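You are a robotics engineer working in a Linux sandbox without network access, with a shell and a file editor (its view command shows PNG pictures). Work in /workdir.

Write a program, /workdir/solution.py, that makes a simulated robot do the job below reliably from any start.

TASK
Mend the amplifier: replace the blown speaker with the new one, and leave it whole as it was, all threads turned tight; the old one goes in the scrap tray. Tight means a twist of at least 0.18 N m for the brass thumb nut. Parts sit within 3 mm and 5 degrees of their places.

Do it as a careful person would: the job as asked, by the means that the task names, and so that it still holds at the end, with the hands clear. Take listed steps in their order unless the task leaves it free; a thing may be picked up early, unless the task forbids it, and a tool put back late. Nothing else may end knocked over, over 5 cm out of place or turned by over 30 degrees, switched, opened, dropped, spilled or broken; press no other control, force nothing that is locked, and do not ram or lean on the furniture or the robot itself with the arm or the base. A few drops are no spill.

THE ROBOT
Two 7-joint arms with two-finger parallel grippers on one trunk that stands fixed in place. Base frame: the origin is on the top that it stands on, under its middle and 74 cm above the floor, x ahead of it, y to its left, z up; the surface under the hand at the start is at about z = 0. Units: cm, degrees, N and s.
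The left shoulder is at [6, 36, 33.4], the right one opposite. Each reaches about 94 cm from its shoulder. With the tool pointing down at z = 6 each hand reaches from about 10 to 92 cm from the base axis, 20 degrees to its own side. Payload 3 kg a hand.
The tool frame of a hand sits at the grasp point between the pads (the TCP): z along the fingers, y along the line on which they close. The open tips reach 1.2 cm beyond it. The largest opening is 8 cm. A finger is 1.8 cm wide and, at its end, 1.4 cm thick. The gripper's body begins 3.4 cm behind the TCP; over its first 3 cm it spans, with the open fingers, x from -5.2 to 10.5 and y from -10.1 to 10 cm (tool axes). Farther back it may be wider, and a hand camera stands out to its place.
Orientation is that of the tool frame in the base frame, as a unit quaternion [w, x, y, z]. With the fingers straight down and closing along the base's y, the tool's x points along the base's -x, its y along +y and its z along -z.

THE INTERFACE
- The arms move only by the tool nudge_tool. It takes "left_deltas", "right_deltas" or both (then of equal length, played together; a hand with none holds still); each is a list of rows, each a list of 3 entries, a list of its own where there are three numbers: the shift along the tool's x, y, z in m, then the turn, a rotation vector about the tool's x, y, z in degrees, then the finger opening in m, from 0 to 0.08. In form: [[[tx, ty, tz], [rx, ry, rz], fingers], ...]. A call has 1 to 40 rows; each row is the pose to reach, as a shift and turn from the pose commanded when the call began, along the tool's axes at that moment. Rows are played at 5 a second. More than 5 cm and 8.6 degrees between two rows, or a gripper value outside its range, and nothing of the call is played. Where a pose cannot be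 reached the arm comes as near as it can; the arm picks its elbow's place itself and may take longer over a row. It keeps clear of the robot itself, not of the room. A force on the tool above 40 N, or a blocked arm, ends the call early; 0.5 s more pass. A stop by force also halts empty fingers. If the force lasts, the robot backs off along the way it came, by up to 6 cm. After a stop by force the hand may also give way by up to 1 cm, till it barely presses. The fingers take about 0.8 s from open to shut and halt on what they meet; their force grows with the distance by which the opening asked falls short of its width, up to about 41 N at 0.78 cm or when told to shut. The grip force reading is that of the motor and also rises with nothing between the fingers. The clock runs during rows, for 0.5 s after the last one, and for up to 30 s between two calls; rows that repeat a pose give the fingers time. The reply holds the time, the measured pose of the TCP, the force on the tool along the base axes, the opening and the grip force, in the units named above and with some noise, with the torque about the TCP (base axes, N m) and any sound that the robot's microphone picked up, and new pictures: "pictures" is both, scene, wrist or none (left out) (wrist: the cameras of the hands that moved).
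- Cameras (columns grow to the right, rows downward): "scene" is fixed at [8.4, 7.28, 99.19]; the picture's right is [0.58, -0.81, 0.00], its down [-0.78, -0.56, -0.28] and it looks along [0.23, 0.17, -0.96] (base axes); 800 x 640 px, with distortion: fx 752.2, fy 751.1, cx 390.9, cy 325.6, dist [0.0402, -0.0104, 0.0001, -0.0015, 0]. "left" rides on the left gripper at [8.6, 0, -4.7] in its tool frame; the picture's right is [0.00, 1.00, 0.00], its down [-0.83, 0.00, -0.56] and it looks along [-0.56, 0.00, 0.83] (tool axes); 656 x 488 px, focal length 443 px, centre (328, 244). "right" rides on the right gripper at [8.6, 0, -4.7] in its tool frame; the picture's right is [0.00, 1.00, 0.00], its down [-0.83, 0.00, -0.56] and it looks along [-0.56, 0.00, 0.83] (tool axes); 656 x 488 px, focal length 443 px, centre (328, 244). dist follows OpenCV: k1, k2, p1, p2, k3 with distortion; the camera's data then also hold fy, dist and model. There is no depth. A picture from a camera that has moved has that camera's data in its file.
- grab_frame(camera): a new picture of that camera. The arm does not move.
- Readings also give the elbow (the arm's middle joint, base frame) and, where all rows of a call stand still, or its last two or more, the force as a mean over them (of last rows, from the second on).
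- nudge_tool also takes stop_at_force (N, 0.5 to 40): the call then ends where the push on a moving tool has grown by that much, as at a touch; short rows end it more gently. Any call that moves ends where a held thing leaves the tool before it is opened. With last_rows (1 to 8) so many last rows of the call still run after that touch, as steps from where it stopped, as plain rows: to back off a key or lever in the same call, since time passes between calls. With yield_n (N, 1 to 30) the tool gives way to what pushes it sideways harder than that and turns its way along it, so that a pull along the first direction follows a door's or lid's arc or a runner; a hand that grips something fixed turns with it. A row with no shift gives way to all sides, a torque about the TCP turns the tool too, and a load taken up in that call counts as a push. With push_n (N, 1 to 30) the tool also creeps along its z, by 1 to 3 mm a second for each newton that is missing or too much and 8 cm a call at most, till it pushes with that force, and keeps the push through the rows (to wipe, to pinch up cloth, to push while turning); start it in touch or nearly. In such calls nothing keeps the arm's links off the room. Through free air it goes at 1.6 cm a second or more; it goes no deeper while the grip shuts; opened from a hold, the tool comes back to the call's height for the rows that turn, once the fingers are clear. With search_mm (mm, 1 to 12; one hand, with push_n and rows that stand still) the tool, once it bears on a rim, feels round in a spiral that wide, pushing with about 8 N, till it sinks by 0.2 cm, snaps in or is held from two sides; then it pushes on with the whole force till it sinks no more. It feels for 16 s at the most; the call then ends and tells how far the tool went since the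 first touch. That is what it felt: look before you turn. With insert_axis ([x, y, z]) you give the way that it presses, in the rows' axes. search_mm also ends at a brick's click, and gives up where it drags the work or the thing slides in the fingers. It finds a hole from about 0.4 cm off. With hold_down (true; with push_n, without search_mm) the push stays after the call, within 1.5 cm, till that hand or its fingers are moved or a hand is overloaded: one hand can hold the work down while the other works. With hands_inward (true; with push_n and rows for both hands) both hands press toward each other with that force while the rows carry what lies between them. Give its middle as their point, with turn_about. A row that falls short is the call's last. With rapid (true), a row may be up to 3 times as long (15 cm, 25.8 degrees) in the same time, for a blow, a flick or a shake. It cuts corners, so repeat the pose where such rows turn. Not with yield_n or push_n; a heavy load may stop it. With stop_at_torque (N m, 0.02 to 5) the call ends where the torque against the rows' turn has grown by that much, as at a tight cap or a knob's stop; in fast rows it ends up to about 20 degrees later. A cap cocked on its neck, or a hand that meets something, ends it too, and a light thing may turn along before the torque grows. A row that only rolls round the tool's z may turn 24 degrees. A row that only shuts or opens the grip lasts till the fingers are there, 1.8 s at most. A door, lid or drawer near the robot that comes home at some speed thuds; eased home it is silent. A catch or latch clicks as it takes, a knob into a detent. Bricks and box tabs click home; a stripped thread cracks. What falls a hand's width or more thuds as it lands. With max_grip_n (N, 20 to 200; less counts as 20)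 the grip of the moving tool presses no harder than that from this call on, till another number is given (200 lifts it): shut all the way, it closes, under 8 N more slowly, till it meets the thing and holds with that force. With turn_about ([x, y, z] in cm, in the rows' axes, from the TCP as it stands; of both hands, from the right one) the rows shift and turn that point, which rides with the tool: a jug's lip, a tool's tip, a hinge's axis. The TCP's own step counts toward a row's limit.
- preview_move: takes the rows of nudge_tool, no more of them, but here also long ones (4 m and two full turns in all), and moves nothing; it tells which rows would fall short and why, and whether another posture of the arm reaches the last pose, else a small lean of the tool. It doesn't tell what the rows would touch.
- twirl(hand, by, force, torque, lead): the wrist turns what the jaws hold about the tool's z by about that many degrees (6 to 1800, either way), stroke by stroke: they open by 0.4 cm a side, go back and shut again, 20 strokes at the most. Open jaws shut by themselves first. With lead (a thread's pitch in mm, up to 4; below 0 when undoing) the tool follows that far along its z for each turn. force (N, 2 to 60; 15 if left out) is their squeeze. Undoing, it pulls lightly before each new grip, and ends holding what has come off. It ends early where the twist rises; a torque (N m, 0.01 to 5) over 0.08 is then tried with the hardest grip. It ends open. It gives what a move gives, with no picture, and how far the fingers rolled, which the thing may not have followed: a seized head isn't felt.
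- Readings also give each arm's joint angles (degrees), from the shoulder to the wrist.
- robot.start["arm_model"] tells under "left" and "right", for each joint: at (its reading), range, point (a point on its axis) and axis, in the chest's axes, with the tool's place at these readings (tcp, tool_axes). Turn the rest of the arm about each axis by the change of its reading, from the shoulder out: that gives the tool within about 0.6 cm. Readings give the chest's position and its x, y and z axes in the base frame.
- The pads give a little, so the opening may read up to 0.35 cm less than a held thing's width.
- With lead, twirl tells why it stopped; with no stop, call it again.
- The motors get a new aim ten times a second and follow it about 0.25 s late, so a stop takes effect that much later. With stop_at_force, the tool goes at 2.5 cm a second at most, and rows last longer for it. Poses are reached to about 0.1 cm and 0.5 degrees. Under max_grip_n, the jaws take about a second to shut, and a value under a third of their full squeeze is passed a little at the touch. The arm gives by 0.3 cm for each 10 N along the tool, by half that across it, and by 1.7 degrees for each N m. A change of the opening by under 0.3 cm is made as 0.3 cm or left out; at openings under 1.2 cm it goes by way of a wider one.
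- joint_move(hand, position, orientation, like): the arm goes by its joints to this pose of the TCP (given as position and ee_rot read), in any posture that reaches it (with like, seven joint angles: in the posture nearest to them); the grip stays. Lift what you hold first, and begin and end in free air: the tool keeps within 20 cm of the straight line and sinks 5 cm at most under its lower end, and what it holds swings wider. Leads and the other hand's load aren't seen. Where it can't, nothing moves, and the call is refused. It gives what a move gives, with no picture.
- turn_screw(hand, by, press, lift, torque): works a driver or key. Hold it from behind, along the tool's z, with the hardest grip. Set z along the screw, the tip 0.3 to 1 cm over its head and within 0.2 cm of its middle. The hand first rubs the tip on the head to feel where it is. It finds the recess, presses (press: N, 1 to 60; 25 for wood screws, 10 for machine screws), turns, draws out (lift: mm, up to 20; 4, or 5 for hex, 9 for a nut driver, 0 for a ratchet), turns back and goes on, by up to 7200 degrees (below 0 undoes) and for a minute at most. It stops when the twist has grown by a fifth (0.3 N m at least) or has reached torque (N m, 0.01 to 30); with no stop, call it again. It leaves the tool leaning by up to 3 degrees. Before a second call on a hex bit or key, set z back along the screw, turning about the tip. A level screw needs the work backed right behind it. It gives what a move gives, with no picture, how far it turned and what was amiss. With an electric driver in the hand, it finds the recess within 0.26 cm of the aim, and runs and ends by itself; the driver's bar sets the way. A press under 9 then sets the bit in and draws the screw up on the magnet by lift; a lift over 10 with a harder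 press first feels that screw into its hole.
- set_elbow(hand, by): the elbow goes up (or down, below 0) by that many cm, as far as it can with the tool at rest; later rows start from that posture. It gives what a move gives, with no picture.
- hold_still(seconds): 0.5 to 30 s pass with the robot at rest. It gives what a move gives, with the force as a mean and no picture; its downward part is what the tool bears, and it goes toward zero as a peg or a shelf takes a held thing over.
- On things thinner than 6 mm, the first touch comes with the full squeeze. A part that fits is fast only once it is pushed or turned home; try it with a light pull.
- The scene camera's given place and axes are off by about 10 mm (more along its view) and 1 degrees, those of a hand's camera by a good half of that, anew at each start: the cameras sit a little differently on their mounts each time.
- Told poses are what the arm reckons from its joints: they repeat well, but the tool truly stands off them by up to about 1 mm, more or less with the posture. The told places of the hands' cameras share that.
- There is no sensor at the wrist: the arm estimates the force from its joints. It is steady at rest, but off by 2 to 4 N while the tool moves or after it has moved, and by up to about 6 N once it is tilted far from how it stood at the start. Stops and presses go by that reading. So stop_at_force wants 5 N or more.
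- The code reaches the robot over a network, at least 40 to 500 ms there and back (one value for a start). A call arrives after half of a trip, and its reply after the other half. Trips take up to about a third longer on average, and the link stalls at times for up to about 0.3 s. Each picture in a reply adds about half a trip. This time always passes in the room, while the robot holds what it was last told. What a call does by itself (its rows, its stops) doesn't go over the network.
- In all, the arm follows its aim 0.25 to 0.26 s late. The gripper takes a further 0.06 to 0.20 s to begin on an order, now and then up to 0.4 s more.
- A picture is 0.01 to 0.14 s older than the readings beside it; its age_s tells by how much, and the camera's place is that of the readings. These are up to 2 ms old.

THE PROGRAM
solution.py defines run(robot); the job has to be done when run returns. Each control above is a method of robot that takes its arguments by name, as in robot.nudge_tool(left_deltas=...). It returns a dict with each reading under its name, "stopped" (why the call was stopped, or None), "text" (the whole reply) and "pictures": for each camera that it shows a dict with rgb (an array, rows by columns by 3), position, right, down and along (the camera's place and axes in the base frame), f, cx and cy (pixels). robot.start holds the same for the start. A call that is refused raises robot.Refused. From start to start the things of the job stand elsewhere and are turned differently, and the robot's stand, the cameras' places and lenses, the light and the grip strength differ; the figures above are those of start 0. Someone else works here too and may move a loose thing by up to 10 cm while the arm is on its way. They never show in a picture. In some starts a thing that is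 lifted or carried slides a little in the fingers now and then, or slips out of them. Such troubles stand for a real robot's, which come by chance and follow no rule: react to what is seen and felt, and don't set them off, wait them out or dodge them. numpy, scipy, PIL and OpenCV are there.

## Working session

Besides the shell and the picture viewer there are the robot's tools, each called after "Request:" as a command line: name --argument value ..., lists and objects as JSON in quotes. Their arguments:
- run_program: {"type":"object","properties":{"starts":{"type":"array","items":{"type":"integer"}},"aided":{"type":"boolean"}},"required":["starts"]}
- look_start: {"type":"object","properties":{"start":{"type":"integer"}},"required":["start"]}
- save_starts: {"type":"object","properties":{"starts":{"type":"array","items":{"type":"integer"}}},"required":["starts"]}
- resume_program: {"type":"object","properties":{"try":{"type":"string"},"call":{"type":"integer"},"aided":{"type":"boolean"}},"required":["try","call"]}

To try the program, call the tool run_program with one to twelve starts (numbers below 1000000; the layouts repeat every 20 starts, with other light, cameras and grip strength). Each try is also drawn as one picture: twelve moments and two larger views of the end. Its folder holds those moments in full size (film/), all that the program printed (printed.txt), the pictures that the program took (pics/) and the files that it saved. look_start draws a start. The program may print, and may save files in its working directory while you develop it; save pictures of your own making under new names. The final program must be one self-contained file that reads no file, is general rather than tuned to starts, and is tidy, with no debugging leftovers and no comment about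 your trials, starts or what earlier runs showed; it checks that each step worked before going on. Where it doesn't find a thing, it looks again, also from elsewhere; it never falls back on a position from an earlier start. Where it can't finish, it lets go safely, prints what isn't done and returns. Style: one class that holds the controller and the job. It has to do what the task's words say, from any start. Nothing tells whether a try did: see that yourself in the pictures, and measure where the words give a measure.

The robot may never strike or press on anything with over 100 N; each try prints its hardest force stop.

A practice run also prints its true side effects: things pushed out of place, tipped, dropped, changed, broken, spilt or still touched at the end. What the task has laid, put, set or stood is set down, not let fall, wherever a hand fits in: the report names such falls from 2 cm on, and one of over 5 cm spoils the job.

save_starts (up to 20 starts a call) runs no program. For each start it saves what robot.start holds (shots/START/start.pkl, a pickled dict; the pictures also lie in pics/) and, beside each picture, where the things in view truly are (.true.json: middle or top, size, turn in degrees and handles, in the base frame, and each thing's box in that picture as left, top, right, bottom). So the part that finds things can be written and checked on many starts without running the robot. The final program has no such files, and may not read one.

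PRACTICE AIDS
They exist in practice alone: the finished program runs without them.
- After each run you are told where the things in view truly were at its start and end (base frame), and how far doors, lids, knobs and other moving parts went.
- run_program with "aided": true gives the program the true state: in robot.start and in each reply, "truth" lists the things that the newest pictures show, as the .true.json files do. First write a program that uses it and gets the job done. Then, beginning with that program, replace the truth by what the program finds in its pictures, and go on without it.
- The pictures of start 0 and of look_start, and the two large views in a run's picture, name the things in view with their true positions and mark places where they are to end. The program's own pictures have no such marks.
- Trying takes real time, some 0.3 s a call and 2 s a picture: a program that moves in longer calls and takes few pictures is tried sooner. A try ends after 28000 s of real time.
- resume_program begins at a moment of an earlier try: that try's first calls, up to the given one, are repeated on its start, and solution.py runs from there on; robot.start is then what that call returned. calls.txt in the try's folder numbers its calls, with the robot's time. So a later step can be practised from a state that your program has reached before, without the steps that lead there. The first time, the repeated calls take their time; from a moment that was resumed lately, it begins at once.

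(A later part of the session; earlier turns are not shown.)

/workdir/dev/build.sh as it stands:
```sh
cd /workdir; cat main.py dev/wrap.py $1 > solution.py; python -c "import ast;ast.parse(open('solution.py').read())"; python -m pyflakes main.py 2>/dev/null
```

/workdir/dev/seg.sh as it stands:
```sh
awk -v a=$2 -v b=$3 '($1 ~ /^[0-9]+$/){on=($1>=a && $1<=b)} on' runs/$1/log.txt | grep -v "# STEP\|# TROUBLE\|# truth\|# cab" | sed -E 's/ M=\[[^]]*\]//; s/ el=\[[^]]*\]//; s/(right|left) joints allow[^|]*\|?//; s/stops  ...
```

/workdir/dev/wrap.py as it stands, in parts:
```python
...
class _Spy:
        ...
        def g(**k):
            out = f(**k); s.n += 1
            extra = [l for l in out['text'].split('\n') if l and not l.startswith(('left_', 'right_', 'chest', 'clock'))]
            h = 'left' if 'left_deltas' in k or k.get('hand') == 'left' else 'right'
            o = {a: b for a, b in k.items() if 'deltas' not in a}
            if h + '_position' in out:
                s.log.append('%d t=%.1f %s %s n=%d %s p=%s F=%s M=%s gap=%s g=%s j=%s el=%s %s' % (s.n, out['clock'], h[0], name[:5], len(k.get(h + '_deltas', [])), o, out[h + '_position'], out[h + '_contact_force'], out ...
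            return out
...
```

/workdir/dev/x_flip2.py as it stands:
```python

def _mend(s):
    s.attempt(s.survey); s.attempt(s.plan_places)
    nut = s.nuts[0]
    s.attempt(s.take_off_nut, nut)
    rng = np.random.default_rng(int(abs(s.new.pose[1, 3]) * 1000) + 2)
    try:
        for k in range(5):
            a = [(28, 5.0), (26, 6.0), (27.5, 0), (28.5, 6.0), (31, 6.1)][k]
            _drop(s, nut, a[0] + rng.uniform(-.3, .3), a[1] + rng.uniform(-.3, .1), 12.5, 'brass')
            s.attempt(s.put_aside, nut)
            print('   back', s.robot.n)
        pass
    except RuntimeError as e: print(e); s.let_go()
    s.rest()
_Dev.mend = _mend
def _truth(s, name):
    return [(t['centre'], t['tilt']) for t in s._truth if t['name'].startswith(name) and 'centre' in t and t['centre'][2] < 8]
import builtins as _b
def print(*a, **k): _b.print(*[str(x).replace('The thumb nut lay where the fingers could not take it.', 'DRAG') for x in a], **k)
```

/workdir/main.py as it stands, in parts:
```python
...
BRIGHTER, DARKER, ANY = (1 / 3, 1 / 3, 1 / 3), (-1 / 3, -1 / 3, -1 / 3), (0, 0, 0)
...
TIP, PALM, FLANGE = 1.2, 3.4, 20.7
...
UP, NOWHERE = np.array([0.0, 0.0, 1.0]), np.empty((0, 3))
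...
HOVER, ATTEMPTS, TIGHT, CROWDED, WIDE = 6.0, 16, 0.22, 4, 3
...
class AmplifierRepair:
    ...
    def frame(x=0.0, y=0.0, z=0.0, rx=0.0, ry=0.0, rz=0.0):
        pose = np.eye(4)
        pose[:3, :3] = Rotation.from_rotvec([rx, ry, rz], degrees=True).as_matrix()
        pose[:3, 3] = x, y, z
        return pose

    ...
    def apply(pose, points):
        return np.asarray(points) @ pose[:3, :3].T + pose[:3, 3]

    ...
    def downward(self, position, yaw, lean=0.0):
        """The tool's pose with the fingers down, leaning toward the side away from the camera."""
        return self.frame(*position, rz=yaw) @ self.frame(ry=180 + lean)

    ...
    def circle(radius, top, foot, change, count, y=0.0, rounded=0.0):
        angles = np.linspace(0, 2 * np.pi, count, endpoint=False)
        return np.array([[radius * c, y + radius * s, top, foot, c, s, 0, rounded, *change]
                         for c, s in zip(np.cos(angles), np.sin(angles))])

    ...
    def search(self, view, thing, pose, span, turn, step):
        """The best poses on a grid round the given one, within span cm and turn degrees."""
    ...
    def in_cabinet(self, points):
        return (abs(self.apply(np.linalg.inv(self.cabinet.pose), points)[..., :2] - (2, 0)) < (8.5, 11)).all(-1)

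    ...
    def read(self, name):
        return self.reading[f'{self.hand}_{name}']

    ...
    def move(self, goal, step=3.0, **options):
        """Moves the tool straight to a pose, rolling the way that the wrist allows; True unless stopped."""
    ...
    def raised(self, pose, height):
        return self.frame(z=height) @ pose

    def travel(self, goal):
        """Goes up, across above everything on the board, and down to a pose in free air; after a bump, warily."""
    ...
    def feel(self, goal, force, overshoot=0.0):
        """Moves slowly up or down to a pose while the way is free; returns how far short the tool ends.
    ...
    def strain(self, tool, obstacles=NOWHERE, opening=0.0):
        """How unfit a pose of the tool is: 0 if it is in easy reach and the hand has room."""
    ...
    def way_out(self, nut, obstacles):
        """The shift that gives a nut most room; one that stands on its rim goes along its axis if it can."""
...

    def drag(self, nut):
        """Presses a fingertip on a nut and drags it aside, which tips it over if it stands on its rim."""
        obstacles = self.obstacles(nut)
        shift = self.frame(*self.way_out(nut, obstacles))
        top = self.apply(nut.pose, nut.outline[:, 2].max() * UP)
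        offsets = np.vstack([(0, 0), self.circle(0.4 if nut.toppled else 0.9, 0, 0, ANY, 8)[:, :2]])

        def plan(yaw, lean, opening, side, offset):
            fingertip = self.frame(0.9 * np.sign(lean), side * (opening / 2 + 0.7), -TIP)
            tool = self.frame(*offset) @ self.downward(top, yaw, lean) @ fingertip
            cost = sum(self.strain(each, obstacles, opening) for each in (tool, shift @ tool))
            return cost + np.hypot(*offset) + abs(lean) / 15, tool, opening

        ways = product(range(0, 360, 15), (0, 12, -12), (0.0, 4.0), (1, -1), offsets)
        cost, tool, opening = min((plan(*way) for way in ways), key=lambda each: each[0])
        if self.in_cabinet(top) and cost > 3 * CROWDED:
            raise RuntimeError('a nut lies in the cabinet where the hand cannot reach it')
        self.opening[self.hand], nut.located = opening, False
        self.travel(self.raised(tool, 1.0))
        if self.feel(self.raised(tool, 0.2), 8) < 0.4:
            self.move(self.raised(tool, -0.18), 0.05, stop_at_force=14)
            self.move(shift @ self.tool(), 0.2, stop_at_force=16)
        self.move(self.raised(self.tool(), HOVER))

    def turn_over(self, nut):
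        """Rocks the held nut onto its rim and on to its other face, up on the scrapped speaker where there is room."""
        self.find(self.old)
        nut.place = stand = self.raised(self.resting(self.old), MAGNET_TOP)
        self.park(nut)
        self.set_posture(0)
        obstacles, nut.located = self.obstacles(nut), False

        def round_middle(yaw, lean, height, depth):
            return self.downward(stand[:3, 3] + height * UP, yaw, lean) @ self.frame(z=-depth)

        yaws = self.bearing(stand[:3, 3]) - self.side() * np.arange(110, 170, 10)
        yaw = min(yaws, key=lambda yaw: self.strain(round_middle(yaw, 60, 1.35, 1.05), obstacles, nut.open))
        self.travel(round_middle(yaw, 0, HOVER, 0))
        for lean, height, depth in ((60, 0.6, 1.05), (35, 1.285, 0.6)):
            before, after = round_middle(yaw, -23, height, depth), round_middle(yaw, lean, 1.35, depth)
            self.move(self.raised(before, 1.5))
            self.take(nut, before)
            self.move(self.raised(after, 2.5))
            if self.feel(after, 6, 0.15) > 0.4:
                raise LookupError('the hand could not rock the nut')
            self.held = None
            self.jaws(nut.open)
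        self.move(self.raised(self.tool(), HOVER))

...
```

Request:
run_program --starts '[39,2,4]' --aided true

```text
start 39: the program ran to its end; ended at 993 s after 451 calls; force stops 7, the hardest at 40 N; side effects: none; picture: runs/035_start39/film.png
truly, at the start (base frame, cm): new speaker middle [39.2, 46.4, 3.4], turned 0.0 degrees; clamp bar middle [30.0, 19.0, 7.6], turned -90.0 degrees; brass thumb nut middle [30.0, 25.8, 8.6], turned -90.0 degrees; brass thumb nut middle [30.0, 12.2, 8.6], turned -90.0 degrees; blown speaker middle [30.4, 19.0, 4.6], turned -90.0 degrees; scrap tray top [37.0, -3.2, 1.3], turned -90.0 degrees; speaker change leaflet middle [59.1, 19.2, 13.3], turned -89.0 degrees; scrap tray middle [37.0, -3.2, 2.0], turned -90.0 degrees; practice amplifier cabinet middle [32.6, 19.0, 4.9], turned -90.0 degrees; blue pedal lead middle [31.4, 65.3, 0.4]; amplifier work board middle [32.0, 19.0, 0.5], turned -90.0 degrees; red pedal lead middle [31.4, 73.7, 0.4]; blue patch plug middle [20.5, 67.4, 0.7], turned -90.0 degrees; red patch plug middle [20.5, 71.6, 0.7], turned -90.0 degrees; drum pad set volume knob middle [81.1, -7.0, 8.4], turned to 0.0 degrees (shut 0.0, open 270.0); red patch plug middle [20.5, 75.8, 0.7], turned -90.0 degrees
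truly, at the end (base frame, cm): new speaker middle [39.2, 46.4, 3.4], turned 0.0 degrees; clamp bar middle [30.0, 19.0, 7.6], turned -90.0 degrees; brass thumb nut middle [30.0, 25.8, 8.6], turned -90.0 degrees; brass thumb nut middle [31.1, 6.3, 2.2], turned 14.0 degrees; blown speaker middle [30.4, 19.0, 4.6], turned -90.0 degrees; scrap tray top [37.0, -3.3, 1.3], turned -90.0 degrees; blue pedal lead middle [31.4, 65.3, 0.4]; yellow pedal lead middle [31.4, -27.3, 0.4]; red pedal lead middle [31.4, 73.7, 0.4]; green pedal lead middle [31.4, -35.7, 0.4]; yellow patch plug middle [20.5, -25.2, 0.7], turned -90.0 degrees; scrap tray middle [37.0, -3.3, 2.0], turned -90.0 degrees; yellow patch plug middle [20.5, -29.4, 0.7], turned -90.0 degrees; red patch plug middle [20.5, 71.6, 0.7], turned -90.0 degrees; green patch plug middle [20.5, -33.6, 0.7], turned -90.0 degrees; red patch plug middle [20.5, 75.8, 0.7], turned -90.0 degrees
truly, parts that move: drum pad set volume knob turns from 0 (shut) to 270 (open) degrees: 0 at the start, 0 to 0 on the way, 0 at the end
   landed [([21.5, 3.9, 1.5], 180)]
   back 117
   landed [([26.3, 6.2, 1.5], 180)]
135: DRAG
144: DRAG
153: DRAG
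162: DRAG
171: DRAG
180: DRAG
189: DRAG
198: DRAG
   back 232
   landed [([27.5, -0.2, 1.5], 180)]
250: DRAG
   back 284
   landed [([28.4, 6.0, 1.5], 180)]
302: DRAG
311: DRAG
320: DRAG
329: DRAG
338: DRAG
351: DRAG
364: DRAG
   back 398
   landed [([31.1, 6.3, 2.2], 128)]
421: The arm could not go down.
429: The arm could not go down.
446: the thumb nut was not found
cpu 153

start 2: the program ran to its end; ended at 897 s after 399 calls; force stops 1, the hardest at 40 N; side effects: none; picture: runs/035_start2/film.png
truly, at the start (base frame, cm): new speaker middle [33.7, 50.0, 3.4], turned -79.0 degrees; clamp bar middle [30.0, 19.0, 7.6], turned -90.0 degrees; brass thumb nut middle [30.0, 25.8, 8.6], turned -90.0 degrees; brass thumb nut middle [30.0, 12.2, 8.6], turned -90.0 degrees; blown speaker middle [30.4, 19.0, 4.6], turned -90.0 degrees; scrap tray top [37.0, -3.2, 1.3], turned -90.0 degrees; speaker change leaflet middle [60.4, 19.5, 13.3], turned -90.0 degrees; blue pedal lead middle [31.4, 65.3, 0.4]; scrap tray middle [37.0, -3.2, 2.0], turned -90.0 degrees; blue patch plug middle [20.5, 63.2, 0.7], turned -90.0 degrees; red pedal lead middle [31.4, 73.7, 0.4]; practice amplifier cabinet middle [32.6, 19.0, 4.9], turned -90.0 degrees; amplifier work board middle [32.0, 19.0, 0.5], turned -90.0 degrees; drum pad set volume knob middle [81.1, -7.0, 8.4], turned to 0.0 degrees (shut 0.0, open 270.0)
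truly, at the end (base frame, cm): new speaker middle [33.7, 50.0, 3.4], turned -79.0 degrees; clamp bar middle [30.0, 19.0, 7.6], turned -90.0 degrees; brass thumb nut middle [30.0, 25.8, 8.6], turned -90.0 degrees; brass thumb nut middle [26.2, -4.1, 1.5], turned -173.0 degrees; blown speaker middle [30.4, 19.0, 4.6], turned -90.0 degrees; scrap tray top [37.0, -3.6, 1.3], turned -88.0 degrees; blue pedal lead middle [31.4, 65.3, 0.4]; yellow pedal lead middle [31.4, -27.3, 0.4]; red pedal lead middle [31.4, 73.7, 0.4]; green pedal lead middle [31.4, -35.7, 0.4]; scrap tray middle [37.0, -3.6, 2.0], turned -88.0 degrees; yellow patch plug middle [20.5, -25.2, 0.7], turned -90.0 degrees
truly, parts that move: drum pad set volume knob turns from 0 (shut) to 270 (open) degrees: 0 at the start, 0 to 0 on the way, 0 at the end
   landed [([25.5, 4.4, 2.1], 90)]
98: DRAG
   back 132
   landed [([25.9, 6.0, 1.5], 0)]
150: DRAG
159: DRAG
168: DRAG
177: DRAG
186: DRAG
   back 220
   landed [([27.5, 0.1, 1.5], 0)]
238: DRAG
   back 256
   landed [([24.3, 6.2, 2.1], 90)]
275: DRAG
   back 309
   landed [([31.0, 5.8, 1.5], 0)]
327: DRAG
336: DRAG
345: DRAG
354: DRAG
363: DRAG
   back 397
cpu 61

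start 4: the program ran to its end; ended at 956 s after 452 calls; force stops 5, the hardest at 40 N; side effects: none; picture: runs/035_start4/film.png
truly, at the start (base frame, cm): new speaker middle [28.9, 44.7, 3.4], turned -159.0 degrees; clamp bar middle [30.0, 19.0, 7.6], turned -90.0 degrees; brass thumb nut middle [30.0, 25.8, 8.6], turned -90.0 degrees; brass thumb nut middle [30.0, 12.2, 8.6], turned -90.0 degrees; blown speaker middle [30.4, 19.0, 4.6], turned -90.0 degrees; scrap tray top [37.0, -3.2, 1.3], turned -90.0 degrees; speaker change leaflet middle [60.3, 6.8, 13.3], turned -90.0 degrees; scrap tray middle [37.0, -3.2, 2.0], turned -90.0 degrees; blue pedal lead middle [31.4, 65.3, 0.4]; practice amplifier cabinet middle [32.6, 19.0, 4.9], turned -90.0 degrees; snare pad middle [95.0, 12.0, 8.5], slid to -0.0 (shut 0.0, open 0.3); red pedal lead middle [31.4, 73.7, 0.4]
truly, at the end (base frame, cm): new speaker middle [28.8, 44.7, 3.4], turned -159.0 degrees; clamp bar middle [30.0, 19.0, 7.6], turned -90.0 degrees; brass thumb nut middle [30.0, 25.8, 8.6], turned -90.0 degrees; brass thumb nut middle [26.0, -4.0, 1.5], turned -11.0 degrees; blown speaker middle [30.4, 19.0, 4.6], turned -90.0 degrees; scrap tray top [37.0, -3.5, 1.3], turned -89.0 degrees; blue pedal lead middle [31.4, 65.3, 0.4]; yellow pedal lead middle [31.4, -27.3, 0.4]; red pedal lead middle [31.4, 73.7, 0.4]; scrap tray middle [37.0, -3.5, 2.0], turned -89.0 degrees
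truly, parts that move: snare pad slides from 0 (shut) to 3 (open) mm: -0 at the start, -0 to -0 on the way, -0 at the end
81: The thumb nut slipped out of the fingers.
   landed [([27.8, 5.0, 1.5], 0)]
101: DRAG
110: DRAG
119: DRAG
   back 153
   landed [([25.7, 6.0, 1.5], 0)]
171: DRAG
180: DRAG
189: DRAG
198: DRAG
207: DRAG
216: DRAG
244: The thumb nut slipped out of the fingers.
   back 247
   landed [([27.5, 0.0, 1.5], 0)]
264: DRAG
   back 282
   landed [([28.2, 6.0, 1.5], 0)]
300: DRAG
309: DRAG
318: DRAG
327: DRAG
336: DRAG
345: DRAG
   back 379
   landed [([27.9, 5.1, 2.2], 57)]
405: DRAG
414: DRAG
   back 448
cpu 80
```

```bash
cd /workdir && sh dev/seg.sh 035_start39 127 200 150 | grep -E "saf': (8|14|16)|spot" ; echo; sh dev/seg.sh 035_start4 163 218 150 | grep -E "saf': (14|16)|spot"
```

```text
   # spot thumb nut True [26.32  6.13  0.86][-0. -0.  0.] ['0.86/64']
132 n=3 {'saf': 8} p=[25.64, 5.85, 3.65] F=[-0.1, 0.9, 1.4] gap=0.0 g=28.3 j=[77, 24, -4, 142, 64, 6, -80] 
133 n=8 {'saf': 14} p=[25.67, 5.83, 3.49] F=[1.0, 1.1, 1.3] gap=0.0 g=28.3 j=[76, 24, -3, 142, 64, 5, -80]  stopped in row 8 :  changed by as much as 
134 n=18 {'saf': 16} p=[23.16, 3.43, 3.54] F=[0.2, 0.3, 0.1] gap=0.0 g=28.1 j=[73, 22, 3, 146, 73, 2, -87] 
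   # spot thumb nut True [26.32  6.14  0.9 ][ 0. -0. -0.] ['0.91/64']
141 n=2 {'saf': 8} p=[25.63, 5.86, 3.68] F=[-0.6, -0.2, 1.3] gap=0.0 g=28.6 j=[72, 24, 0, 142, 61, 4, -78] 
142 n=9 {'saf': 14} p=[25.63, 5.86, 3.49] F=[-2.3, 0.0, 6.8] gap=0.0 g=28.0 j=[73, 24, 0, 142, 60, 4, -76] 
143 n=18 {'saf': 16} p=[23.19, 3.48, 3.25] F=[1.1, 1.2, 0.9] gap=0.0 g=28.3 j=[68, 23, 9, 146, 69, -1, -84] 
   # spot thumb nut True [26.05  5.96  0.86][ 0. -0. -0.] ['1.00/64']
150 n=2 {'saf': 8} p=[25.35, 5.63, 3.66] F=[0.7, 0.5, 0.2] gap=0.0 g=28.7 j=[70, 24, 4, 144, 59, 2, -76] 
151 n=9 {'saf': 14} p=[25.37, 5.7, 3.48] F=[-0.4, -0.2, 7.0] gap=0.0 g=28.8 j=[69, 24, 4, 143, 59, 2, -77] 
152 n=18 {'saf': 16} p=[25.27, 5.4, 3.49] F=[-0.2, 1.2, 2.8] gap=0.0 g=0.0 j=[68, 24, 4, 144, 60, 2, -77]   stopped in row 3 :  passed its limit at 40
   # spot thumb nut True [26.23  5.99  0.93][ 0. -0.  0.] ['0.97/64']
159 n=2 {'saf': 8} p=[25.53, 5.68, 3.66] F=[-0.9, 1.1, 0.6] gap=0.0 g=0.1 j=[70, 24, 2, 143, 59, 4, -76]  
160 n=9 {'saf': 14} p=[25.59, 5.7, 3.48] F=[-0.7, -0.5, 8.6] gap=0.0 g=0.1 j=[70, 24, 3, 143, 60, 3, -77]  
161 n=18 {'saf': 16} p=[23.07, 3.26, 3.23] F=[-1.1, 1.2, -0.6] gap=0.0 g=0.0 j=[63, 23, 13, 146, 69, -2, -85]  
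   # spot thumb nut True [26.12  5.92  0.92][-0.  0.  0.] ['0.97/64']
168 n=2 {'saf': 8} p=[25.48, 5.64, 3.56] F=[0.6, 0.8, 1.3] gap=0.0 g=0.1 j=[67, 24, 5, 144, 55, 2, -73]  
169 n=7 {'saf': 14} p=[25.43, 5.61, 3.5] F=[-0.3, 0.3, 6.5] gap=0.0 g=0.2 j=[65, 24, 8, 144, 56, 1, -75]  
170 n=18 {'saf': 16} p=[22.89, 3.15, 3.32] F=[1.2, 1.0, 0.2] gap=0.0 g=0.0 j=[56, 23, 19, 148, 63, -4, -81]  
   # spot thumb nut True [25.32  5.57  0.86][ 0. -0.  0.] ['0.98/64']
177 n=2 {'saf': 8} p=[24.64, 4.68, 3.48] F=[0.3, -0.3, 0.9] gap=0.0 g=0.1 j=[78, 22, -9, 145, 14, 14, -35]  
178 n=8 {'saf': 14} p=[24.65, 4.64, 3.34] F=[-0.1, -0.2, 6.4] gap=0.0 g=0.2 j=[77, 22, -9, 145, 14, 13, -36]  
179 n=18 {'saf': 16} p=[24.27, 3.78, 3.33] F=[-1.5, -0.3, 4.5] gap=0.0 g=0.0 j=[77, 21, -9, 147, 14, 12, -35]   stopped in row 7 :  changed by as much
   # spot thumb nut True [25.33  5.51  0.86][-0.  0.  0.] ['0.97/64']
186 n=2 {'saf': 8} p=[24.64, 4.63, 3.49] F=[-0.4, 0.1, 1.2] gap=0.0 g=0.1 j=[77, 22, -9, 145, 14, 14, -35]  
187 n=8 {'saf': 14} p=[24.63, 4.61, 3.32] F=[-1.7, -0.7, 6.9] gap=0.0 g=0.0 j=[77, 22, -8, 145, 14, 13, -35]  
188 n=18 {'saf': 16} p=[24.43, 4.04, 3.35] F=[0.2, 0.5, 1.4] gap=0.0 g=0.1 j=[76, 22, -8, 146, 14, 12, -35]   stopped in row 5 :  passed its limit at 
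   # spot thumb nut True [25.29  5.48  0.86][0. 0. 0.] ['0.98/64']
195 n=3 {'saf': 8} p=[24.62, 4.56, 3.46] F=[-0.7, -0.2, 1.1] gap=0.0 g=0.0 j=[77, 22, -9, 145, 14, 13, -35]  
196 n=8 {'saf': 14} p=[24.62, 4.58, 3.34] F=[-1.6, -2.4, 6.5] gap=0.0 g=0.1 j=[76, 22, -8, 145, 15, 13, -36]  
197 n=18 {'saf': 16} p=[23.33, 1.55, 3.32] F=[0.0, 4.3, 5.9] gap=0.03 g=0.5 j=[75, 19, -6, 151, 15, 9, -37]  

   # spot thumb nut True [25.75  5.98  0.92][ 0. -0. -0.] ['1.00/64']
169 n=8 {'saf': 14} p=[23.06, 5.68, 3.49] F=[-0.8, 0.2, -0.6] gap=4.04 g=0.0 j=[78, 24, -1, 143, 68, 3, -81]   stopped in row 8 :  changed by as much 
170 n=18 {'saf': 16} p=[21.72, 2.52, 3.53] F=[-0.9, 0.1, -0.6] gap=4.05 g=0.1 j=[72, 22, 7, 146, 81, 0, -93]  
   # spot thumb nut True [25.76  5.97  0.92][ 0. -0.  0.] ['1.00/64']
178 n=9 {'saf': 14} p=[24.99, 5.66, 3.47] F=[0.0, -1.1, 5.3] gap=0.0 g=23.4 j=[67, 24, 6, 144, 54, 1, -71]  
179 n=18 {'saf': 16} p=[23.67, 2.47, 3.28] F=[1.1, -0.6, -1.0] gap=0.0 g=23.5 j=[57, 23, 17, 148, 63, -3, -80]  
   # spot thumb nut True [25.62  5.84  0.94][ 0. -0.  0.] ['1.00/64']
187 n=7 {'saf': 14} p=[24.9, 5.58, 3.48] F=[-2.2, -5.3, 10.2] gap=0.0 g=24.1 j=[60, 24, 12, 146, 43, -1, -63]  
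188 n=18 {'saf': 16} p=[23.55, 2.38, 3.23] F=[0.4, -0.5, -1.6] gap=0.0 g=23.2 j=[49, 23, 22, 152, 45, -6, -66]  
   # spot thumb nut True [25.55  5.67  0.93][ 0. -0.  0.] ['1.00/64']
196 n=8 {'saf': 14} p=[22.9, 4.75, 3.32] F=[0.8, -2.0, 4.1] gap=4.0 g=0.0 j=[70, 21, -2, 147, 2, 12, -24]  
197 n=18 {'saf': 16} p=[21.53, 1.56, 3.19] F=[0.6, -1.6, -1.1] gap=4.0 g=0.0 j=[69, 19, -1, 153, 3, 8, -24]  
   # spot thumb nut True [25.38  5.52  0.93][ 0. -0.  0.] ['1.00/64']
205 n=7 {'saf': 14} p=[22.68, 4.56, 3.33] F=[0.8, -1.6, -2.2] gap=4.0 g=0.1 j=[69, 21, -1, 147, 1, 12, -23]   stopped in row 7 :  passed its limit at 
206 n=18 {'saf': 16} p=[21.35, 1.39, 3.32] F=[-0.4, -1.1, -3.0] gap=4.0 g=0.1 j=[69, 18, -1, 153, 1, 9, -23]  
   # spot thumb nut True [25.35  5.5   0.91][ 0. -0. -0.] ['1.00/64']
214 n=7 {'saf': 14} p=[22.72, 4.63, 3.3] F=[1.1, -2.5, 3.3] gap=3.99 g=0.2 j=[69, 21, -1, 147, 1, 12, -23]  
215 n=18 {'saf': 16} p=[21.26, 1.39, 3.09] F=[1.3, -4.9, 0.1] gap=4.0 g=0.0 j=[68, 19, 0, 153, 1, 8, -23]  
```

```bash
cd /workdir && cat > dev/drags.py <<'E'
import re,sys,glob,numpy as np
for f in sorted(sum((glob.glob('/workdir/runs/%s_*/log.txt'%a) for a in sys.argv[1:]),[])):
    L=open(f).read().split('\n'); last=None; pend=None
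    num=lambda s:np.array([float(x) for x in re.findall(r'-?\d+\.?\d*',s)])
    for i,l in enumerate(L):
        m=re.search(r'spot thumb nut True \[([^]]*)\]',l)
        if m:
            p=num(m.group(1))
            if pend: print(pend,'moved %.1f'%np.hypot(*(p-last)[:2])); pend=None
            last=p
        if "'stop_at_force': 16" in l or 'push_n' in l:
            b=L[i-1]; g=lambda s,k:num(re.search(k+r'=\[([^]]*)\]',s).group(1))
            p0,p1=g(b,'p'),g(l,'p')
            pend='%s nut %4.1f %4.1f off %4.1f %4.1f z %.2f>%.2f gap %.0f N %4.1f>%4.1f j6 %3d %s%s went %.1f'%(f.split('/')[3][-2:],*last[:2],*(p0-last)[:2],p0[2],p1[2],float(re.search(r'gap=([\d.]+)',l).group(1)),g(b,'F')[2],g(l,'F')[2],g(b,'j')[5],'S' if 'stopped' in b else '-','S' if 'stopped' in l else '-',np.hypot(*(p1-p0)[:2]))
E
python dev/drags.py 035; echo; python dev/drags.py 024 028 029 031 | head -40
```

```text
t2 nut 25.5  4.3 off -0.8  0.2 z 4.51>4.42 gap 0 N  0.4>-1.0 j6  21 -- went 3.5 moved 1.8
t2 nut 26.0  5.9 off -0.8 -0.4 z 3.64>3.51 gap 0 N  3.0> 0.7 j6   8 S- went 3.5 moved 0.0
t2 nut 26.0  6.0 off -0.7 -0.3 z 3.46>3.28 gap 0 N  7.1> 0.6 j6   5 -- went 3.4 moved 0.2
t2 nut 26.0  5.8 off -0.7 -0.3 z 3.49>3.46 gap 0 N  2.9> 0.7 j6   3 S- went 3.4 moved 0.0
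t2 nut 26.0  5.8 off -0.7 -0.4 z 3.47>3.28 gap 0 N  4.5> 1.8 j6   0 -- went 3.4 moved 0.2
t2 nut 25.9  5.6 off -0.7 -0.9 z 3.29>3.31 gap 0 N  5.7> 3.5 j6  13 -- went 3.4 moved 3.0
t2 nut 27.6 -0.0 off -1.6  0.0 z 3.31>3.33 gap 0 N 10.6> 7.8 j6  14 -- went 3.4 moved 2.8
t2 nut 24.4  6.1 off -0.8  0.2 z 4.68>4.54 gap 0 N  4.1> 0.3 j6  16 -- went 3.4 moved 1.8
t2 nut 31.1  5.7 off -1.3  0.0 z 3.48>3.47 gap 0 N  6.1> 6.8 j6  15 -- went 3.3 moved 3.0
t2 nut 28.1  5.7 off -1.3  0.0 z 3.46>3.17 gap 0 N  8.9> 0.6 j6  12 -- went 3.6 moved 0.9
t2 nut 27.2  5.2 off -0.7 -0.3 z 3.46>3.21 gap 0 N  7.2> 1.0 j6  12 -- went 3.4 moved 0.2
t2 nut 27.1  5.3 off -0.7 -0.3 z 3.44>3.18 gap 0 N  9.4> 0.9 j6   8 -- went 3.5 moved 2.3
t2 nut 25.6  3.5 off  0.3 -0.6 z 4.51>4.37 gap 0 N  4.1> 2.0 j6  17 -- went 3.5 moved 1.8
39 nut 26.3  6.1 off -0.6 -0.3 z 3.49>3.54 gap 0 N  1.3> 0.1 j6   5 S- went 3.5 moved 0.0
39 nut 26.3  6.1 off -0.7 -0.3 z 3.49>3.25 gap 0 N  6.8> 0.9 j6   4 -- went 3.4 moved 0.3
39 nut 26.1  6.0 off -0.7 -0.3 z 3.48>3.49 gap 0 N  7.0> 2.8 j6   2 -S went 0.3 moved 0.2
39 nut 26.2  6.0 off -0.6 -0.3 z 3.48>3.23 gap 0 N  8.6>-0.6 j6   3 -- went 3.5 moved 0.1
39 nut 26.1  5.9 off -0.7 -0.3 z 3.50>3.32 gap 0 N  6.5> 0.2 j6   1 -- went 3.5 moved 0.9
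39 nut 25.3  5.6 off -0.7 -0.9 z 3.34>3.33 gap 0 N  6.4> 4.5 j6  13 -S went 0.9 moved 0.1
39 nut 25.3  5.5 off -0.7 -0.9 z 3.32>3.35 gap 0 N  6.9> 1.4 j6  13 -S went 0.6 moved 0.0
39 nut 25.3  5.5 off -0.7 -0.9 z 3.34>3.32 gap 0 N  6.5> 5.9 j6  13 -- went 3.3 moved 3.1
39 nut 27.6 -0.2 off -1.6 -0.0 z 3.31>3.34 gap 0 N  5.5> 4.7 j6   9 -- went 3.4 moved 3.1
39 nut 28.4  6.0 off -1.4 -0.0 z 3.48>3.27 gap 0 N  7.2> 0.9 j6   6 -- went 3.4 moved 1.5
39 nut 26.9  5.5 off -0.7 -0.8 z 3.33>3.34 gap 0 N  8.2> 1.6 j6  16 -S went 0.3 moved 0.0
39 nut 26.9  5.5 off -0.7 -0.9 z 3.37>3.32 gap 0 N  1.0> 0.3 j6  16 S- went 3.5 moved 0.0
39 nut 26.9  5.5 off -0.7 -0.9 z 3.34>3.34 gap 0 N  8.6> 3.6 j6  16 -S went 0.0 moved 0.0
39 nut 26.9  5.5 off -0.7 -0.9 z 3.34>3.12 gap 0 N  7.2> 0.5 j6  16 -- went 3.5 moved 1.6
39 nut 26.2  4.2 off  0.6 -0.3 z 4.56>4.65 gap 0 N  0.0>-0.8 j6  20 S- went 3.5 moved 0.0
39 nut 26.2  4.1 off  0.6 -0.3 z 4.53>4.44 gap 0 N  0.7> 0.6 j6  24 -- went 3.6 moved 1.9
t4 nut 27.8  5.0 off -1.3 -0.6 z 3.31>3.33 gap 0 N  4.7> 0.8 j6  22 -S went 0.0 moved 0.1
t4 nut 27.8  5.0 off -1.3 -0.6 z 3.34>3.37 gap 0 N  0.2>-0.5 j6  22 S- went 3.5 moved 0.0
t4 nut 27.8  5.0 off -1.3 -0.7 z 3.32>3.31 gap 0 N  5.9> 4.3 j6  22 -- went 3.4 moved 3.4
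t4 nut 25.8  6.0 off -2.7 -0.3 z 3.49>3.53 gap 4 N -0.6>-0.6 j6   3 S- went 3.4 moved 0.0
t4 nut 25.8  6.0 off -0.8 -0.3 z 3.47>3.28 gap 0 N  5.3>-1.0 j6   1 -- went 3.5 moved 0.2
t4 nut 25.6  5.8 off -0.7 -0.3 z 3.48>3.23 gap 0 N 10.2>-1.6 j6  -1 -- went 3.5 moved 0.2
t4 nut 25.6  5.7 off -2.7 -0.9 z 3.32>3.19 gap 4 N  4.1>-1.1 j6  12 -- went 3.5 moved 0.2
t4 nut 25.4  5.5 off -2.7 -1.0 z 3.33>3.32 gap 4 N -2.2>-3.0 j6  12 S- went 3.4 moved 0.0
t4 nut 25.4  5.5 off -2.6 -0.9 z 3.30>3.09 gap 4 N  3.3> 0.1 j6  12 -- went 3.6 moved 1.4
t4 nut 27.6 -0.0 off -1.6  0.0 z 3.31>3.32 gap 0 N  6.8> 6.2 j6  14 -- went 3.3 moved 3.3
t4 nut 28.3  6.0 off -3.3  0.1 z 3.48>3.44 gap 4 N  1.6> 3.6 j6  16 -- went 3.5 moved 2.2
t4 nut 26.3  5.1 off -1.3 -0.0 z 3.49>3.50 gap 0 N  1.4> 0.3 j6  14 S- went 3.5 moved 0.2
t4 nut 26.5  5.1 off -1.3  0.0 z 3.48>3.31 gap 0 N 13.1>-0.3 j6  11 -- went 3.4 moved 0.1
t4 nut 26.6  5.1 off -1.4  0.0 z 3.48>3.25 gap 0 N  5.5>-1.7 j6  10 -- went 3.4 moved 0.1
t4 nut 26.5  5.1 off -2.7 -0.9 z 3.34>3.32 gap 4 N -0.8>-1.0 j6  16 S- went 3.5 moved 0.0
t4 nut 26.4  5.0 off -2.7 -0.9 z 3.30>3.30 gap 4 N  4.5> 5.6 j6  15 -- went 3.4 moved 3.1
t4 nut 28.0  5.0 off  2.7 -1.1 z 4.77>4.54 gap 4 N  9.5> 3.4 j6  24 -- went 3.6 moved 2.8
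t4 nut 25.2  5.6 off -2.7 -0.9 z 3.31>3.45 gap 4 N  4.8> 7.6 j6  18 -- went 3.3 moved 2.1

t2 nut 27.3  5.1 off -0.6 -0.6 z 3.33>3.29 gap 0 N -0.4> 5.2 j6  23 S- went 3.4 moved 3.3
t2 nut 25.8  3.1 off -0.8  0.0 z 3.31>3.31 gap 0 N 17.6> 3.5 j6  14 S- went 3.4 moved 3.4
t2 nut 18.7 19.8 off  0.3 -0.2 z 4.34>3.00 gap 0 N  1.8> 4.6 j6  32 -- went 3.4 moved 0.3
t2 nut 18.8 20.1 off  0.0 -0.8 z 3.31>3.33 gap 0 N -0.1> 6.7 j6  31 S- went 3.3 moved 3.3
21 nut 23.7  5.9 off  0.0 -0.8 z 3.33>3.32 gap 0 N  0.7> 6.0 j6  24 S- went 3.4 moved 2.8
21 nut 26.0  3.0 off -0.6 -0.6 z 3.34>3.34 gap 0 N  1.7> 0.4 j6  36 SS went 2.8 moved 2.5
21 nut 19.3 19.9 off  0.3 -0.2 z 4.50>4.65 gap 0 N  1.2> 6.0 j6  30 S- went 2.1 moved 1.7
21 nut 17.6 20.0 off  0.5 -0.6 z 3.31>3.31 gap 0 N  2.3> 2.7 j6  28 SS went 3.0 moved 2.4
t9 nut 20.8 19.8 off -0.7 -1.0 z 3.31>3.28 gap 0 N  2.6> 6.0 j6  28 S- went 3.4 moved 2.8
t9 nut 20.9 16.9 off -0.7 -1.1 z 3.32>3.30 gap 0 N  0.1> 4.0 j6  25 S- went 3.4 moved 3.1
t9 nut 18.7 -7.9 off  0.4  0.6 z 4.53>4.82 gap 0 N  1.4> 6.6 j6  42 S- went 2.0 moved 2.2
t9 nut 27.1  0.2 off -1.1 -0.7 z 3.33>3.31 gap 0 N  1.8> 6.2 j6  25 S- went 3.5 moved 3.4
```

```bash
cd /workdir && python - <<'E'
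s=open('main.py').read()
a=s.index('    def drag(self, nut):'); b=s.index('    def turn_over(self, nut):')
s=s[:a]+'''    def drag(self, nut):
        """Presses the shut fingertips on a nut and drags it aside, which tips it over if it stands on its rim."""
        obstacles = self.obstacles(nut)
        shift = self.frame(*self.way_out(nut, obstacles))
        top = self.apply(nut.pose, (nut.outline[:, 2].max() + TIP) * UP)
        offsets = self.circle(0.5 if nut.toppled else 1.0, 0, 0, ANY, 8)[:, :2] * (1, 1.6)

        def cost(tool):
            off_middle = np.linalg.norm(tool[:3, 3] - top)
            return off_middle + self.strain(tool, obstacles) + self.strain(shift @ tool, obstacles)

        tool = min((self.downward(top, yaw) @ self.frame(*offset) for yaw in range(0, 360, 15)
                    for offset in ((0, 0), *offsets)), key=cost)
        if self.in_cabinet(top) and cost(tool) > 3 * CROWDED:
            raise RuntimeError('a nut lies in the cabinet where the hand cannot reach it')
        self.opening[self.hand], nut.located = 0.0, False
        self.travel(self.raised(tool, 1.0))
        push = max(1.0, 7 + self.read('contact_force')[2])
        if self.feel(tool, 5, 0.4) < 0.5:
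            self.move(shift @ self.tool(), 0.2, push_n=push)
        self.move(self.raised(self.tool(), HOVER))

'''+s[b:]
open('main.py','w').write(s)
E
awk 'length>120' main.py; sed -i 's/for k in range(5):/for k in range(4):/' dev/x_flip2.py; sh dev/build.sh "dev/x_drop.py dev/x_flip2.py"
```

```text
(no output)
```

Request:
run_program --starts '[39,2,4]' --aided true

```text
start 39: the program ran to its end; ended at 582 s after 273 calls; force stops 11, the hardest at 40 N; side effects: none; picture: runs/036_start39/film.png
truly, at the start (base frame, cm): new speaker middle [39.2, 46.4, 3.4], turned 0.0 degrees; clamp bar middle [30.0, 19.0, 7.6], turned -90.0 degrees; brass thumb nut middle [30.0, 25.8, 8.6], turned -90.0 degrees; brass thumb nut middle [30.0, 12.2, 8.6], turned -90.0 degrees; blown speaker middle [30.4, 19.0, 4.6], turned -90.0 degrees; scrap tray top [37.0, -3.2, 1.3], turned -90.0 degrees; speaker change leaflet middle [59.1, 19.2, 13.3], turned -89.0 degrees; scrap tray middle [37.0, -3.2, 2.0], turned -90.0 degrees; practice amplifier cabinet middle [32.6, 19.0, 4.9], turned -90.0 degrees; blue pedal lead middle [31.4, 65.3, 0.4]; amplifier work board middle [32.0, 19.0, 0.5], turned -90.0 degrees; red pedal lead middle [31.4, 73.7, 0.4]; blue patch plug middle [20.5, 67.4, 0.7], turned -90.0 degrees; red patch plug middle [20.5, 71.6, 0.7], turned -90.0 degrees; drum pad set volume knob middle [81.1, -7.0, 8.4], turned to 0.0 degrees (shut 0.0, open 270.0); red patch plug middle [20.5, 75.8, 0.7], turned -90.0 degrees
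truly, at the end (base frame, cm): new speaker middle [39.2, 46.4, 3.4], turned 0.0 degrees; clamp bar middle [30.0, 19.0, 7.6], turned -90.0 degrees; brass thumb nut middle [30.0, 25.8, 8.6], turned -90.0 degrees; brass thumb nut middle [25.2, 5.0, 1.5], turned -116.0 degrees; blown speaker middle [30.4, 19.0, 4.6], turned -90.0 degrees; scrap tray top [37.0, -3.2, 1.3], turned -90.0 degrees; blue pedal lead middle [31.4, 65.3, 0.4]; yellow pedal lead middle [31.4, -27.3, 0.4]; red pedal lead middle [31.4, 73.7, 0.4]; green pedal lead middle [31.4, -35.7, 0.4]; yellow patch plug middle [20.5, -25.2, 0.7], turned -90.0 degrees; scrap tray middle [37.0, -3.2, 2.0], turned -90.0 degrees; yellow patch plug middle [20.5, -29.4, 0.7], turned -90.0 degrees; red patch plug middle [20.5, 71.6, 0.7], turned -90.0 degrees; green patch plug middle [20.5, -33.6, 0.7], turned -90.0 degrees; red patch plug middle [20.5, 75.8, 0.7], turned -90.0 degrees
truly, parts that move: drum pad set volume knob turns from 0 (shut) to 270 (open) degrees: 0 at the start, 0 to 0 on the way, 0 at the end
   landed [([27.8, 4.9, 1.5], 0)]
91: DRAG
99: DRAG
   back 133
   landed [([26.1, 5.8, 1.5], 180)]
150: DRAG
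158: DRAG
166: DRAG
174: DRAG
182: DRAG
190: DRAG
198: DRAG
206: DRAG
214: DRAG
222: DRAG
230: DRAG
238: DRAG
246: DRAG
254: DRAG
262: DRAG
270: DRAG
a step failed again and again
cpu 39

start 2: the program ran to its end; ended at 610 s after 279 calls; force stops 2, the hardest at 40 N; side effects: none; picture: runs/036_start2/film.png
truly, at the start (base frame, cm): new speaker middle [33.7, 50.0, 3.4], turned -79.0 degrees; clamp bar middle [30.0, 19.0, 7.6], turned -90.0 degrees; brass thumb nut middle [30.0, 25.8, 8.6], turned -90.0 degrees; brass thumb nut middle [30.0, 12.2, 8.6], turned -90.0 degrees; blown speaker middle [30.4, 19.0, 4.6], turned -90.0 degrees; scrap tray top [37.0, -3.2, 1.3], turned -90.0 degrees; speaker change leaflet middle [60.4, 19.5, 13.3], turned -90.0 degrees; blue pedal lead middle [31.4, 65.3, 0.4]; scrap tray middle [37.0, -3.2, 2.0], turned -90.0 degrees; blue patch plug middle [20.5, 63.2, 0.7], turned -90.0 degrees; red pedal lead middle [31.4, 73.7, 0.4]; practice amplifier cabinet middle [32.6, 19.0, 4.9], turned -90.0 degrees; amplifier work board middle [32.0, 19.0, 0.5], turned -90.0 degrees; drum pad set volume knob middle [81.1, -7.0, 8.4], turned to 0.0 degrees (shut 0.0, open 270.0)
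truly, at the end (base frame, cm): new speaker middle [33.7, 50.0, 3.4], turned -79.0 degrees; clamp bar middle [30.0, 18.9, 7.6], turned -90.0 degrees; brass thumb nut middle [30.0, 25.7, 8.6], turned -90.0 degrees; brass thumb nut middle [26.2, -4.1, 1.5], turned -23.0 degrees; blown speaker middle [30.4, 19.0, 4.6], turned -90.0 degrees; scrap tray top [37.0, -3.2, 1.3], turned -90.0 degrees; blue pedal lead middle [31.4, 65.3, 0.4]; yellow pedal lead middle [31.4, -27.3, 0.4]; red pedal lead middle [31.4, 73.7, 0.4]; yellow patch plug middle [20.5, -25.2, 0.7], turned -90.0 degrees; scrap tray middle [37.0, -3.2, 2.0], turned -90.0 degrees
truly, parts that move: drum pad set volume knob turns from 0 (shut) to 270 (open) degrees: 0 at the start, 0 to 0 on the way, 0 at the end
   landed [([23.4, 3.9, 1.5], 0)]
   back 122
   landed [([26.2, 6.1, 1.5], 0)]
139: DRAG
147: DRAG
   back 181
   landed [([27.6, -0.1, 1.5], 0)]
198: DRAG
   back 216
   landed [([28.2, 6.2, 1.5], 0)]
233: DRAG
241: DRAG
   back 275
cpu 30

start 4: the program ran to its end; ended at 576 s after 277 calls; force stops 1, the hardest at 40 N; side effects: none; picture: runs/036_start4/film.png
truly, at the start (base frame, cm): new speaker middle [28.9, 44.7, 3.4], turned -159.0 degrees; clamp bar middle [30.0, 19.0, 7.6], turned -90.0 degrees; brass thumb nut middle [30.0, 25.8, 8.6], turned -90.0 degrees; brass thumb nut middle [30.0, 12.2, 8.6], turned -90.0 degrees; blown speaker middle [30.4, 19.0, 4.6], turned -90.0 degrees; scrap tray top [37.0, -3.2, 1.3], turned -90.0 degrees; speaker change leaflet middle [60.3, 6.8, 13.3], turned -90.0 degrees; scrap tray middle [37.0, -3.2, 2.0], turned -90.0 degrees; blue pedal lead middle [31.4, 65.3, 0.4]; practice amplifier cabinet middle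 [32.6, 19.0, 4.9], turned -90.0 degrees; snare pad middle [95.0, 12.0, 8.5], slid to -0.0 (shut 0.0, open 0.3); red pedal lead middle [31.4, 73.7, 0.4]
truly, at the end (base frame, cm): new speaker middle [28.8, 44.7, 3.4], turned -159.0 degrees; clamp bar middle [30.0, 19.0, 7.6], turned -90.0 degrees; brass thumb nut middle [30.0, 25.8, 8.6], turned -90.0 degrees; brass thumb nut middle [26.0, -4.1, 1.5], turned 112.0 degrees; blown speaker middle [30.4, 19.0, 4.6], turned -90.0 degrees; scrap tray top [37.0, -3.2, 1.3], turned -90.0 degrees; blue pedal lead middle [31.4, 65.3, 0.4]; yellow pedal lead middle [31.4, -27.3, 0.4]; red pedal lead middle [31.4, 73.7, 0.4]; green pedal lead middle [31.4, -35.7, 0.4]; scrap tray middle [37.0, -3.2, 2.0], turned -90.0 degrees
truly, parts that move: snare pad slides from 0 (shut) to 3 (open) mm: -0 at the start, -0 to -0 on the way, -0 at the end
   landed [([23.4, 6.4, 2.1], 90)]
91: DRAG
99: DRAG
   back 133
   landed [([26.0, 5.9, 1.5], 180)]
150: DRAG
158: DRAG
188: The thumb nut slipped out of the fingers.
   back 191
   landed [([27.5, 0.1, 1.5], 180)]
207: DRAG
218: The thumb nut slipped out of the fingers.
   back 235
   landed [([28.4, 6.1, 1.5], 180)]
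252: DRAG
260: DRAG
272: The thumb nut slipped out of the fingers.
   back 275
cpu 30
```

```bash
cd /workdir && python dev/drags.py 036
```

```text
t2 nut 26.3  6.0 off -0.0 -1.0 z 3.30>3.31 gap 0 N -0.3> 0.2 j6  15 SS went 1.1 moved 1.0
t2 nut 25.6  5.3 off -0.0 -0.9 z 3.31>3.30 gap 0 N  0.2> 6.0 j6  14 S- went 3.3 moved 3.2
t2 nut 27.7 -0.2 off -1.1 -0.7 z 3.31>3.29 gap 0 N 11.0> 9.3 j6  14 S- went 3.3 moved 3.3
t2 nut 28.2  6.1 off -1.1 -0.7 z 3.32>3.31 gap 0 N  1.8> 0.0 j6  23 SS went 2.7 moved 2.5
t2 nut 25.9  5.2 off -0.0 -1.1 z 3.33>3.31 gap 0 N  0.3> 7.9 j6  21 S- went 3.2 moved 2.9
39 nut 27.9  4.8 off -1.6 -0.0 z 3.33>2.92 gap 0 N  0.3> 8.5 j6  23 S- went 3.3 moved 2.4
39 nut 25.6  4.1 off  0.0  0.0 z 4.53>4.77 gap 0 N  0.9> 8.5 j6  22 S- went 1.9 moved 1.8
39 nut 26.2  5.8 off -0.0 -1.0 z 3.34>3.35 gap 0 N  1.3> 0.8 j6  15 SS went 0.8 moved 0.1
39 nut 26.1  5.7 off -0.0 -1.0 z 3.34>3.33 gap 0 N  2.3> 0.5 j6  15 SS went 0.8 moved 0.0
39 nut 26.1  5.7 off -0.0 -1.1 z 3.36>2.96 gap 0 N  0.8> 6.2 j6  15 S- went 3.3 moved 0.4
39 nut 25.7  5.8 off  0.0 -1.0 z 3.33>2.46 gap 0 N  1.1> 0.5 j6  15 S- went 3.5 moved 0.1
39 nut 25.7  5.7 off  0.0 -1.0 z 3.34>3.35 gap 0 N  0.8> 0.7 j6  15 SS went 1.0 moved 0.0
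39 nut 25.7  5.7 off -0.0 -1.0 z 3.36>3.32 gap 0 N  0.0> 2.3 j6  15 SS went 0.9 moved 0.1
39 nut 25.7  5.6 off -0.0 -1.0 z 3.36>2.15 gap 0 N  1.1> 2.6 j6  15 S- went 3.5 moved 0.1
39 nut 25.6  5.7 off  0.0 -1.0 z 3.34>2.43 gap 0 N  1.7> 1.0 j6  15 S- went 3.5 moved 0.0
39 nut 25.5  5.7 off  0.0 -1.1 z 3.35>3.01 gap 0 N  2.5>-0.4 j6  15 SS went 1.7 moved 0.0
39 nut 25.5  5.6 off  0.0 -1.0 z 3.34>2.12 gap 0 N  1.3> 2.2 j6  15 S- went 3.4 moved 0.2
39 nut 25.5  5.5 off -0.0 -0.9 z 3.37>3.34 gap 0 N  1.9> 1.4 j6  14 SS went 0.9 moved 0.0
39 nut 25.5  5.5 off  0.1 -1.0 z 3.32>3.36 gap 0 N  1.6> 2.1 j6  14 SS went 0.9 moved 0.1
39 nut 25.4  5.5 off  0.0 -1.0 z 3.33>3.34 gap 0 N  0.6> 0.5 j6  14 SS went 0.8 moved 0.1
39 nut 25.4  5.4 off  0.1 -0.9 z 3.36>2.14 gap 0 N  1.7> 0.2 j6  14 SS went 3.4 moved 0.3
39 nut 25.3  5.1 off -0.0 -1.0 z 3.33>2.14 gap 0 N  2.1> 0.0 j6  13 SS went 3.4 moved 0.1
t4 nut 23.4  6.3 off -0.2 -0.5 z 4.56>4.66 gap 0 N  0.6> 5.7 j6  23 S- went 2.1 moved 1.8
t4 nut 25.1  5.7 off  0.0 -1.0 z 3.34>3.30 gap 0 N  1.9> 8.5 j6  22 S- went 3.3 moved 2.9
t4 nut 26.1  5.8 off -0.1 -1.0 z 3.33>3.32 gap 0 N  9.8>-0.7 j6  15 SS went 0.8 moved 0.5
t4 nut 25.7  5.5 off  0.0 -1.0 z 3.32>3.32 gap 0 N  0.5> 7.5 j6  14 S- went 3.2 moved 3.0
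t4 nut 27.6  0.0 off -1.6  0.1 z 3.30>3.33 gap 0 N -0.6> 6.9 j6  10 S- went 3.3 moved 3.3
t4 nut 28.4  6.0 off -1.2 -0.7 z 3.34>3.31 gap 0 N  3.0> 3.7 j6  15 S- went 3.3 moved 3.1
t4 nut 25.3  6.2 off -0.0 -1.0 z 3.30>3.31 gap 0 N -2.3> 7.0 j6  14 S- went 3.3 moved 3.2
```

```bash
cd /workdir && python - <<'E'
s=open('main.py').read()
def rep(a,b):
    global s
    assert s.count(a)==1,(s.count(a),a)
    s=s.replace(a,b)
rep('''        offsets = self.circle(0.5 if nut.toppled else 1.0, 0, 0, ANY, 8)[:, :2] * (1, 1.6)

        def cost(tool):
            off_middle = np.linalg.norm(tool[:3, 3] - top)
            return off_middle + self.strain(tool, obstacles) + self.strain(shift @ tool, obstacles)

        tool = min((self.downward(top, yaw) @ self.frame(*offset) for yaw in range(0, 360, 15)
                    for offset in ((0, 0), *offsets)), key=cost)
        if self.in_cabinet(top) and cost(tool) > 3 * CROWDED:
''','''        span = np.linspace(-1, 1, 7) * (0.5 if nut.toppled else 1.0)

        def plan(yaw, x, y):
            tool = self.downward(top, yaw) @ self.frame(x, 1.6 * y)
            return 8 * x ** 2 + 2 * y ** 2 + self.strain(tool, obstacles) + self.strain(shift @ tool, obstacles), tool

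        cost, tool = min((plan(*way) for way in product(range(0, 360, 15), span, span)), key=lambda each: each[0])
        if self.in_cabinet(top) and cost > 4 * CROWDED:
''')
open('main.py','w').write(s)
E
awk 'length>120' main.py; sed -i 's/a = \[(28, 5.0), (26, 6.0), (27.5, 0), (28.5, 6.0), (31, 6.1)\]\[k\]/a = [(26, 5.9), (27.2, 5.9), (25.5, 5.9), (27.5, 0.5)][k]/' dev/x_flip2.py; sh dev/build.sh "dev/x_drop.py dev/x_flip2.py"
```

```text
(no output)
```

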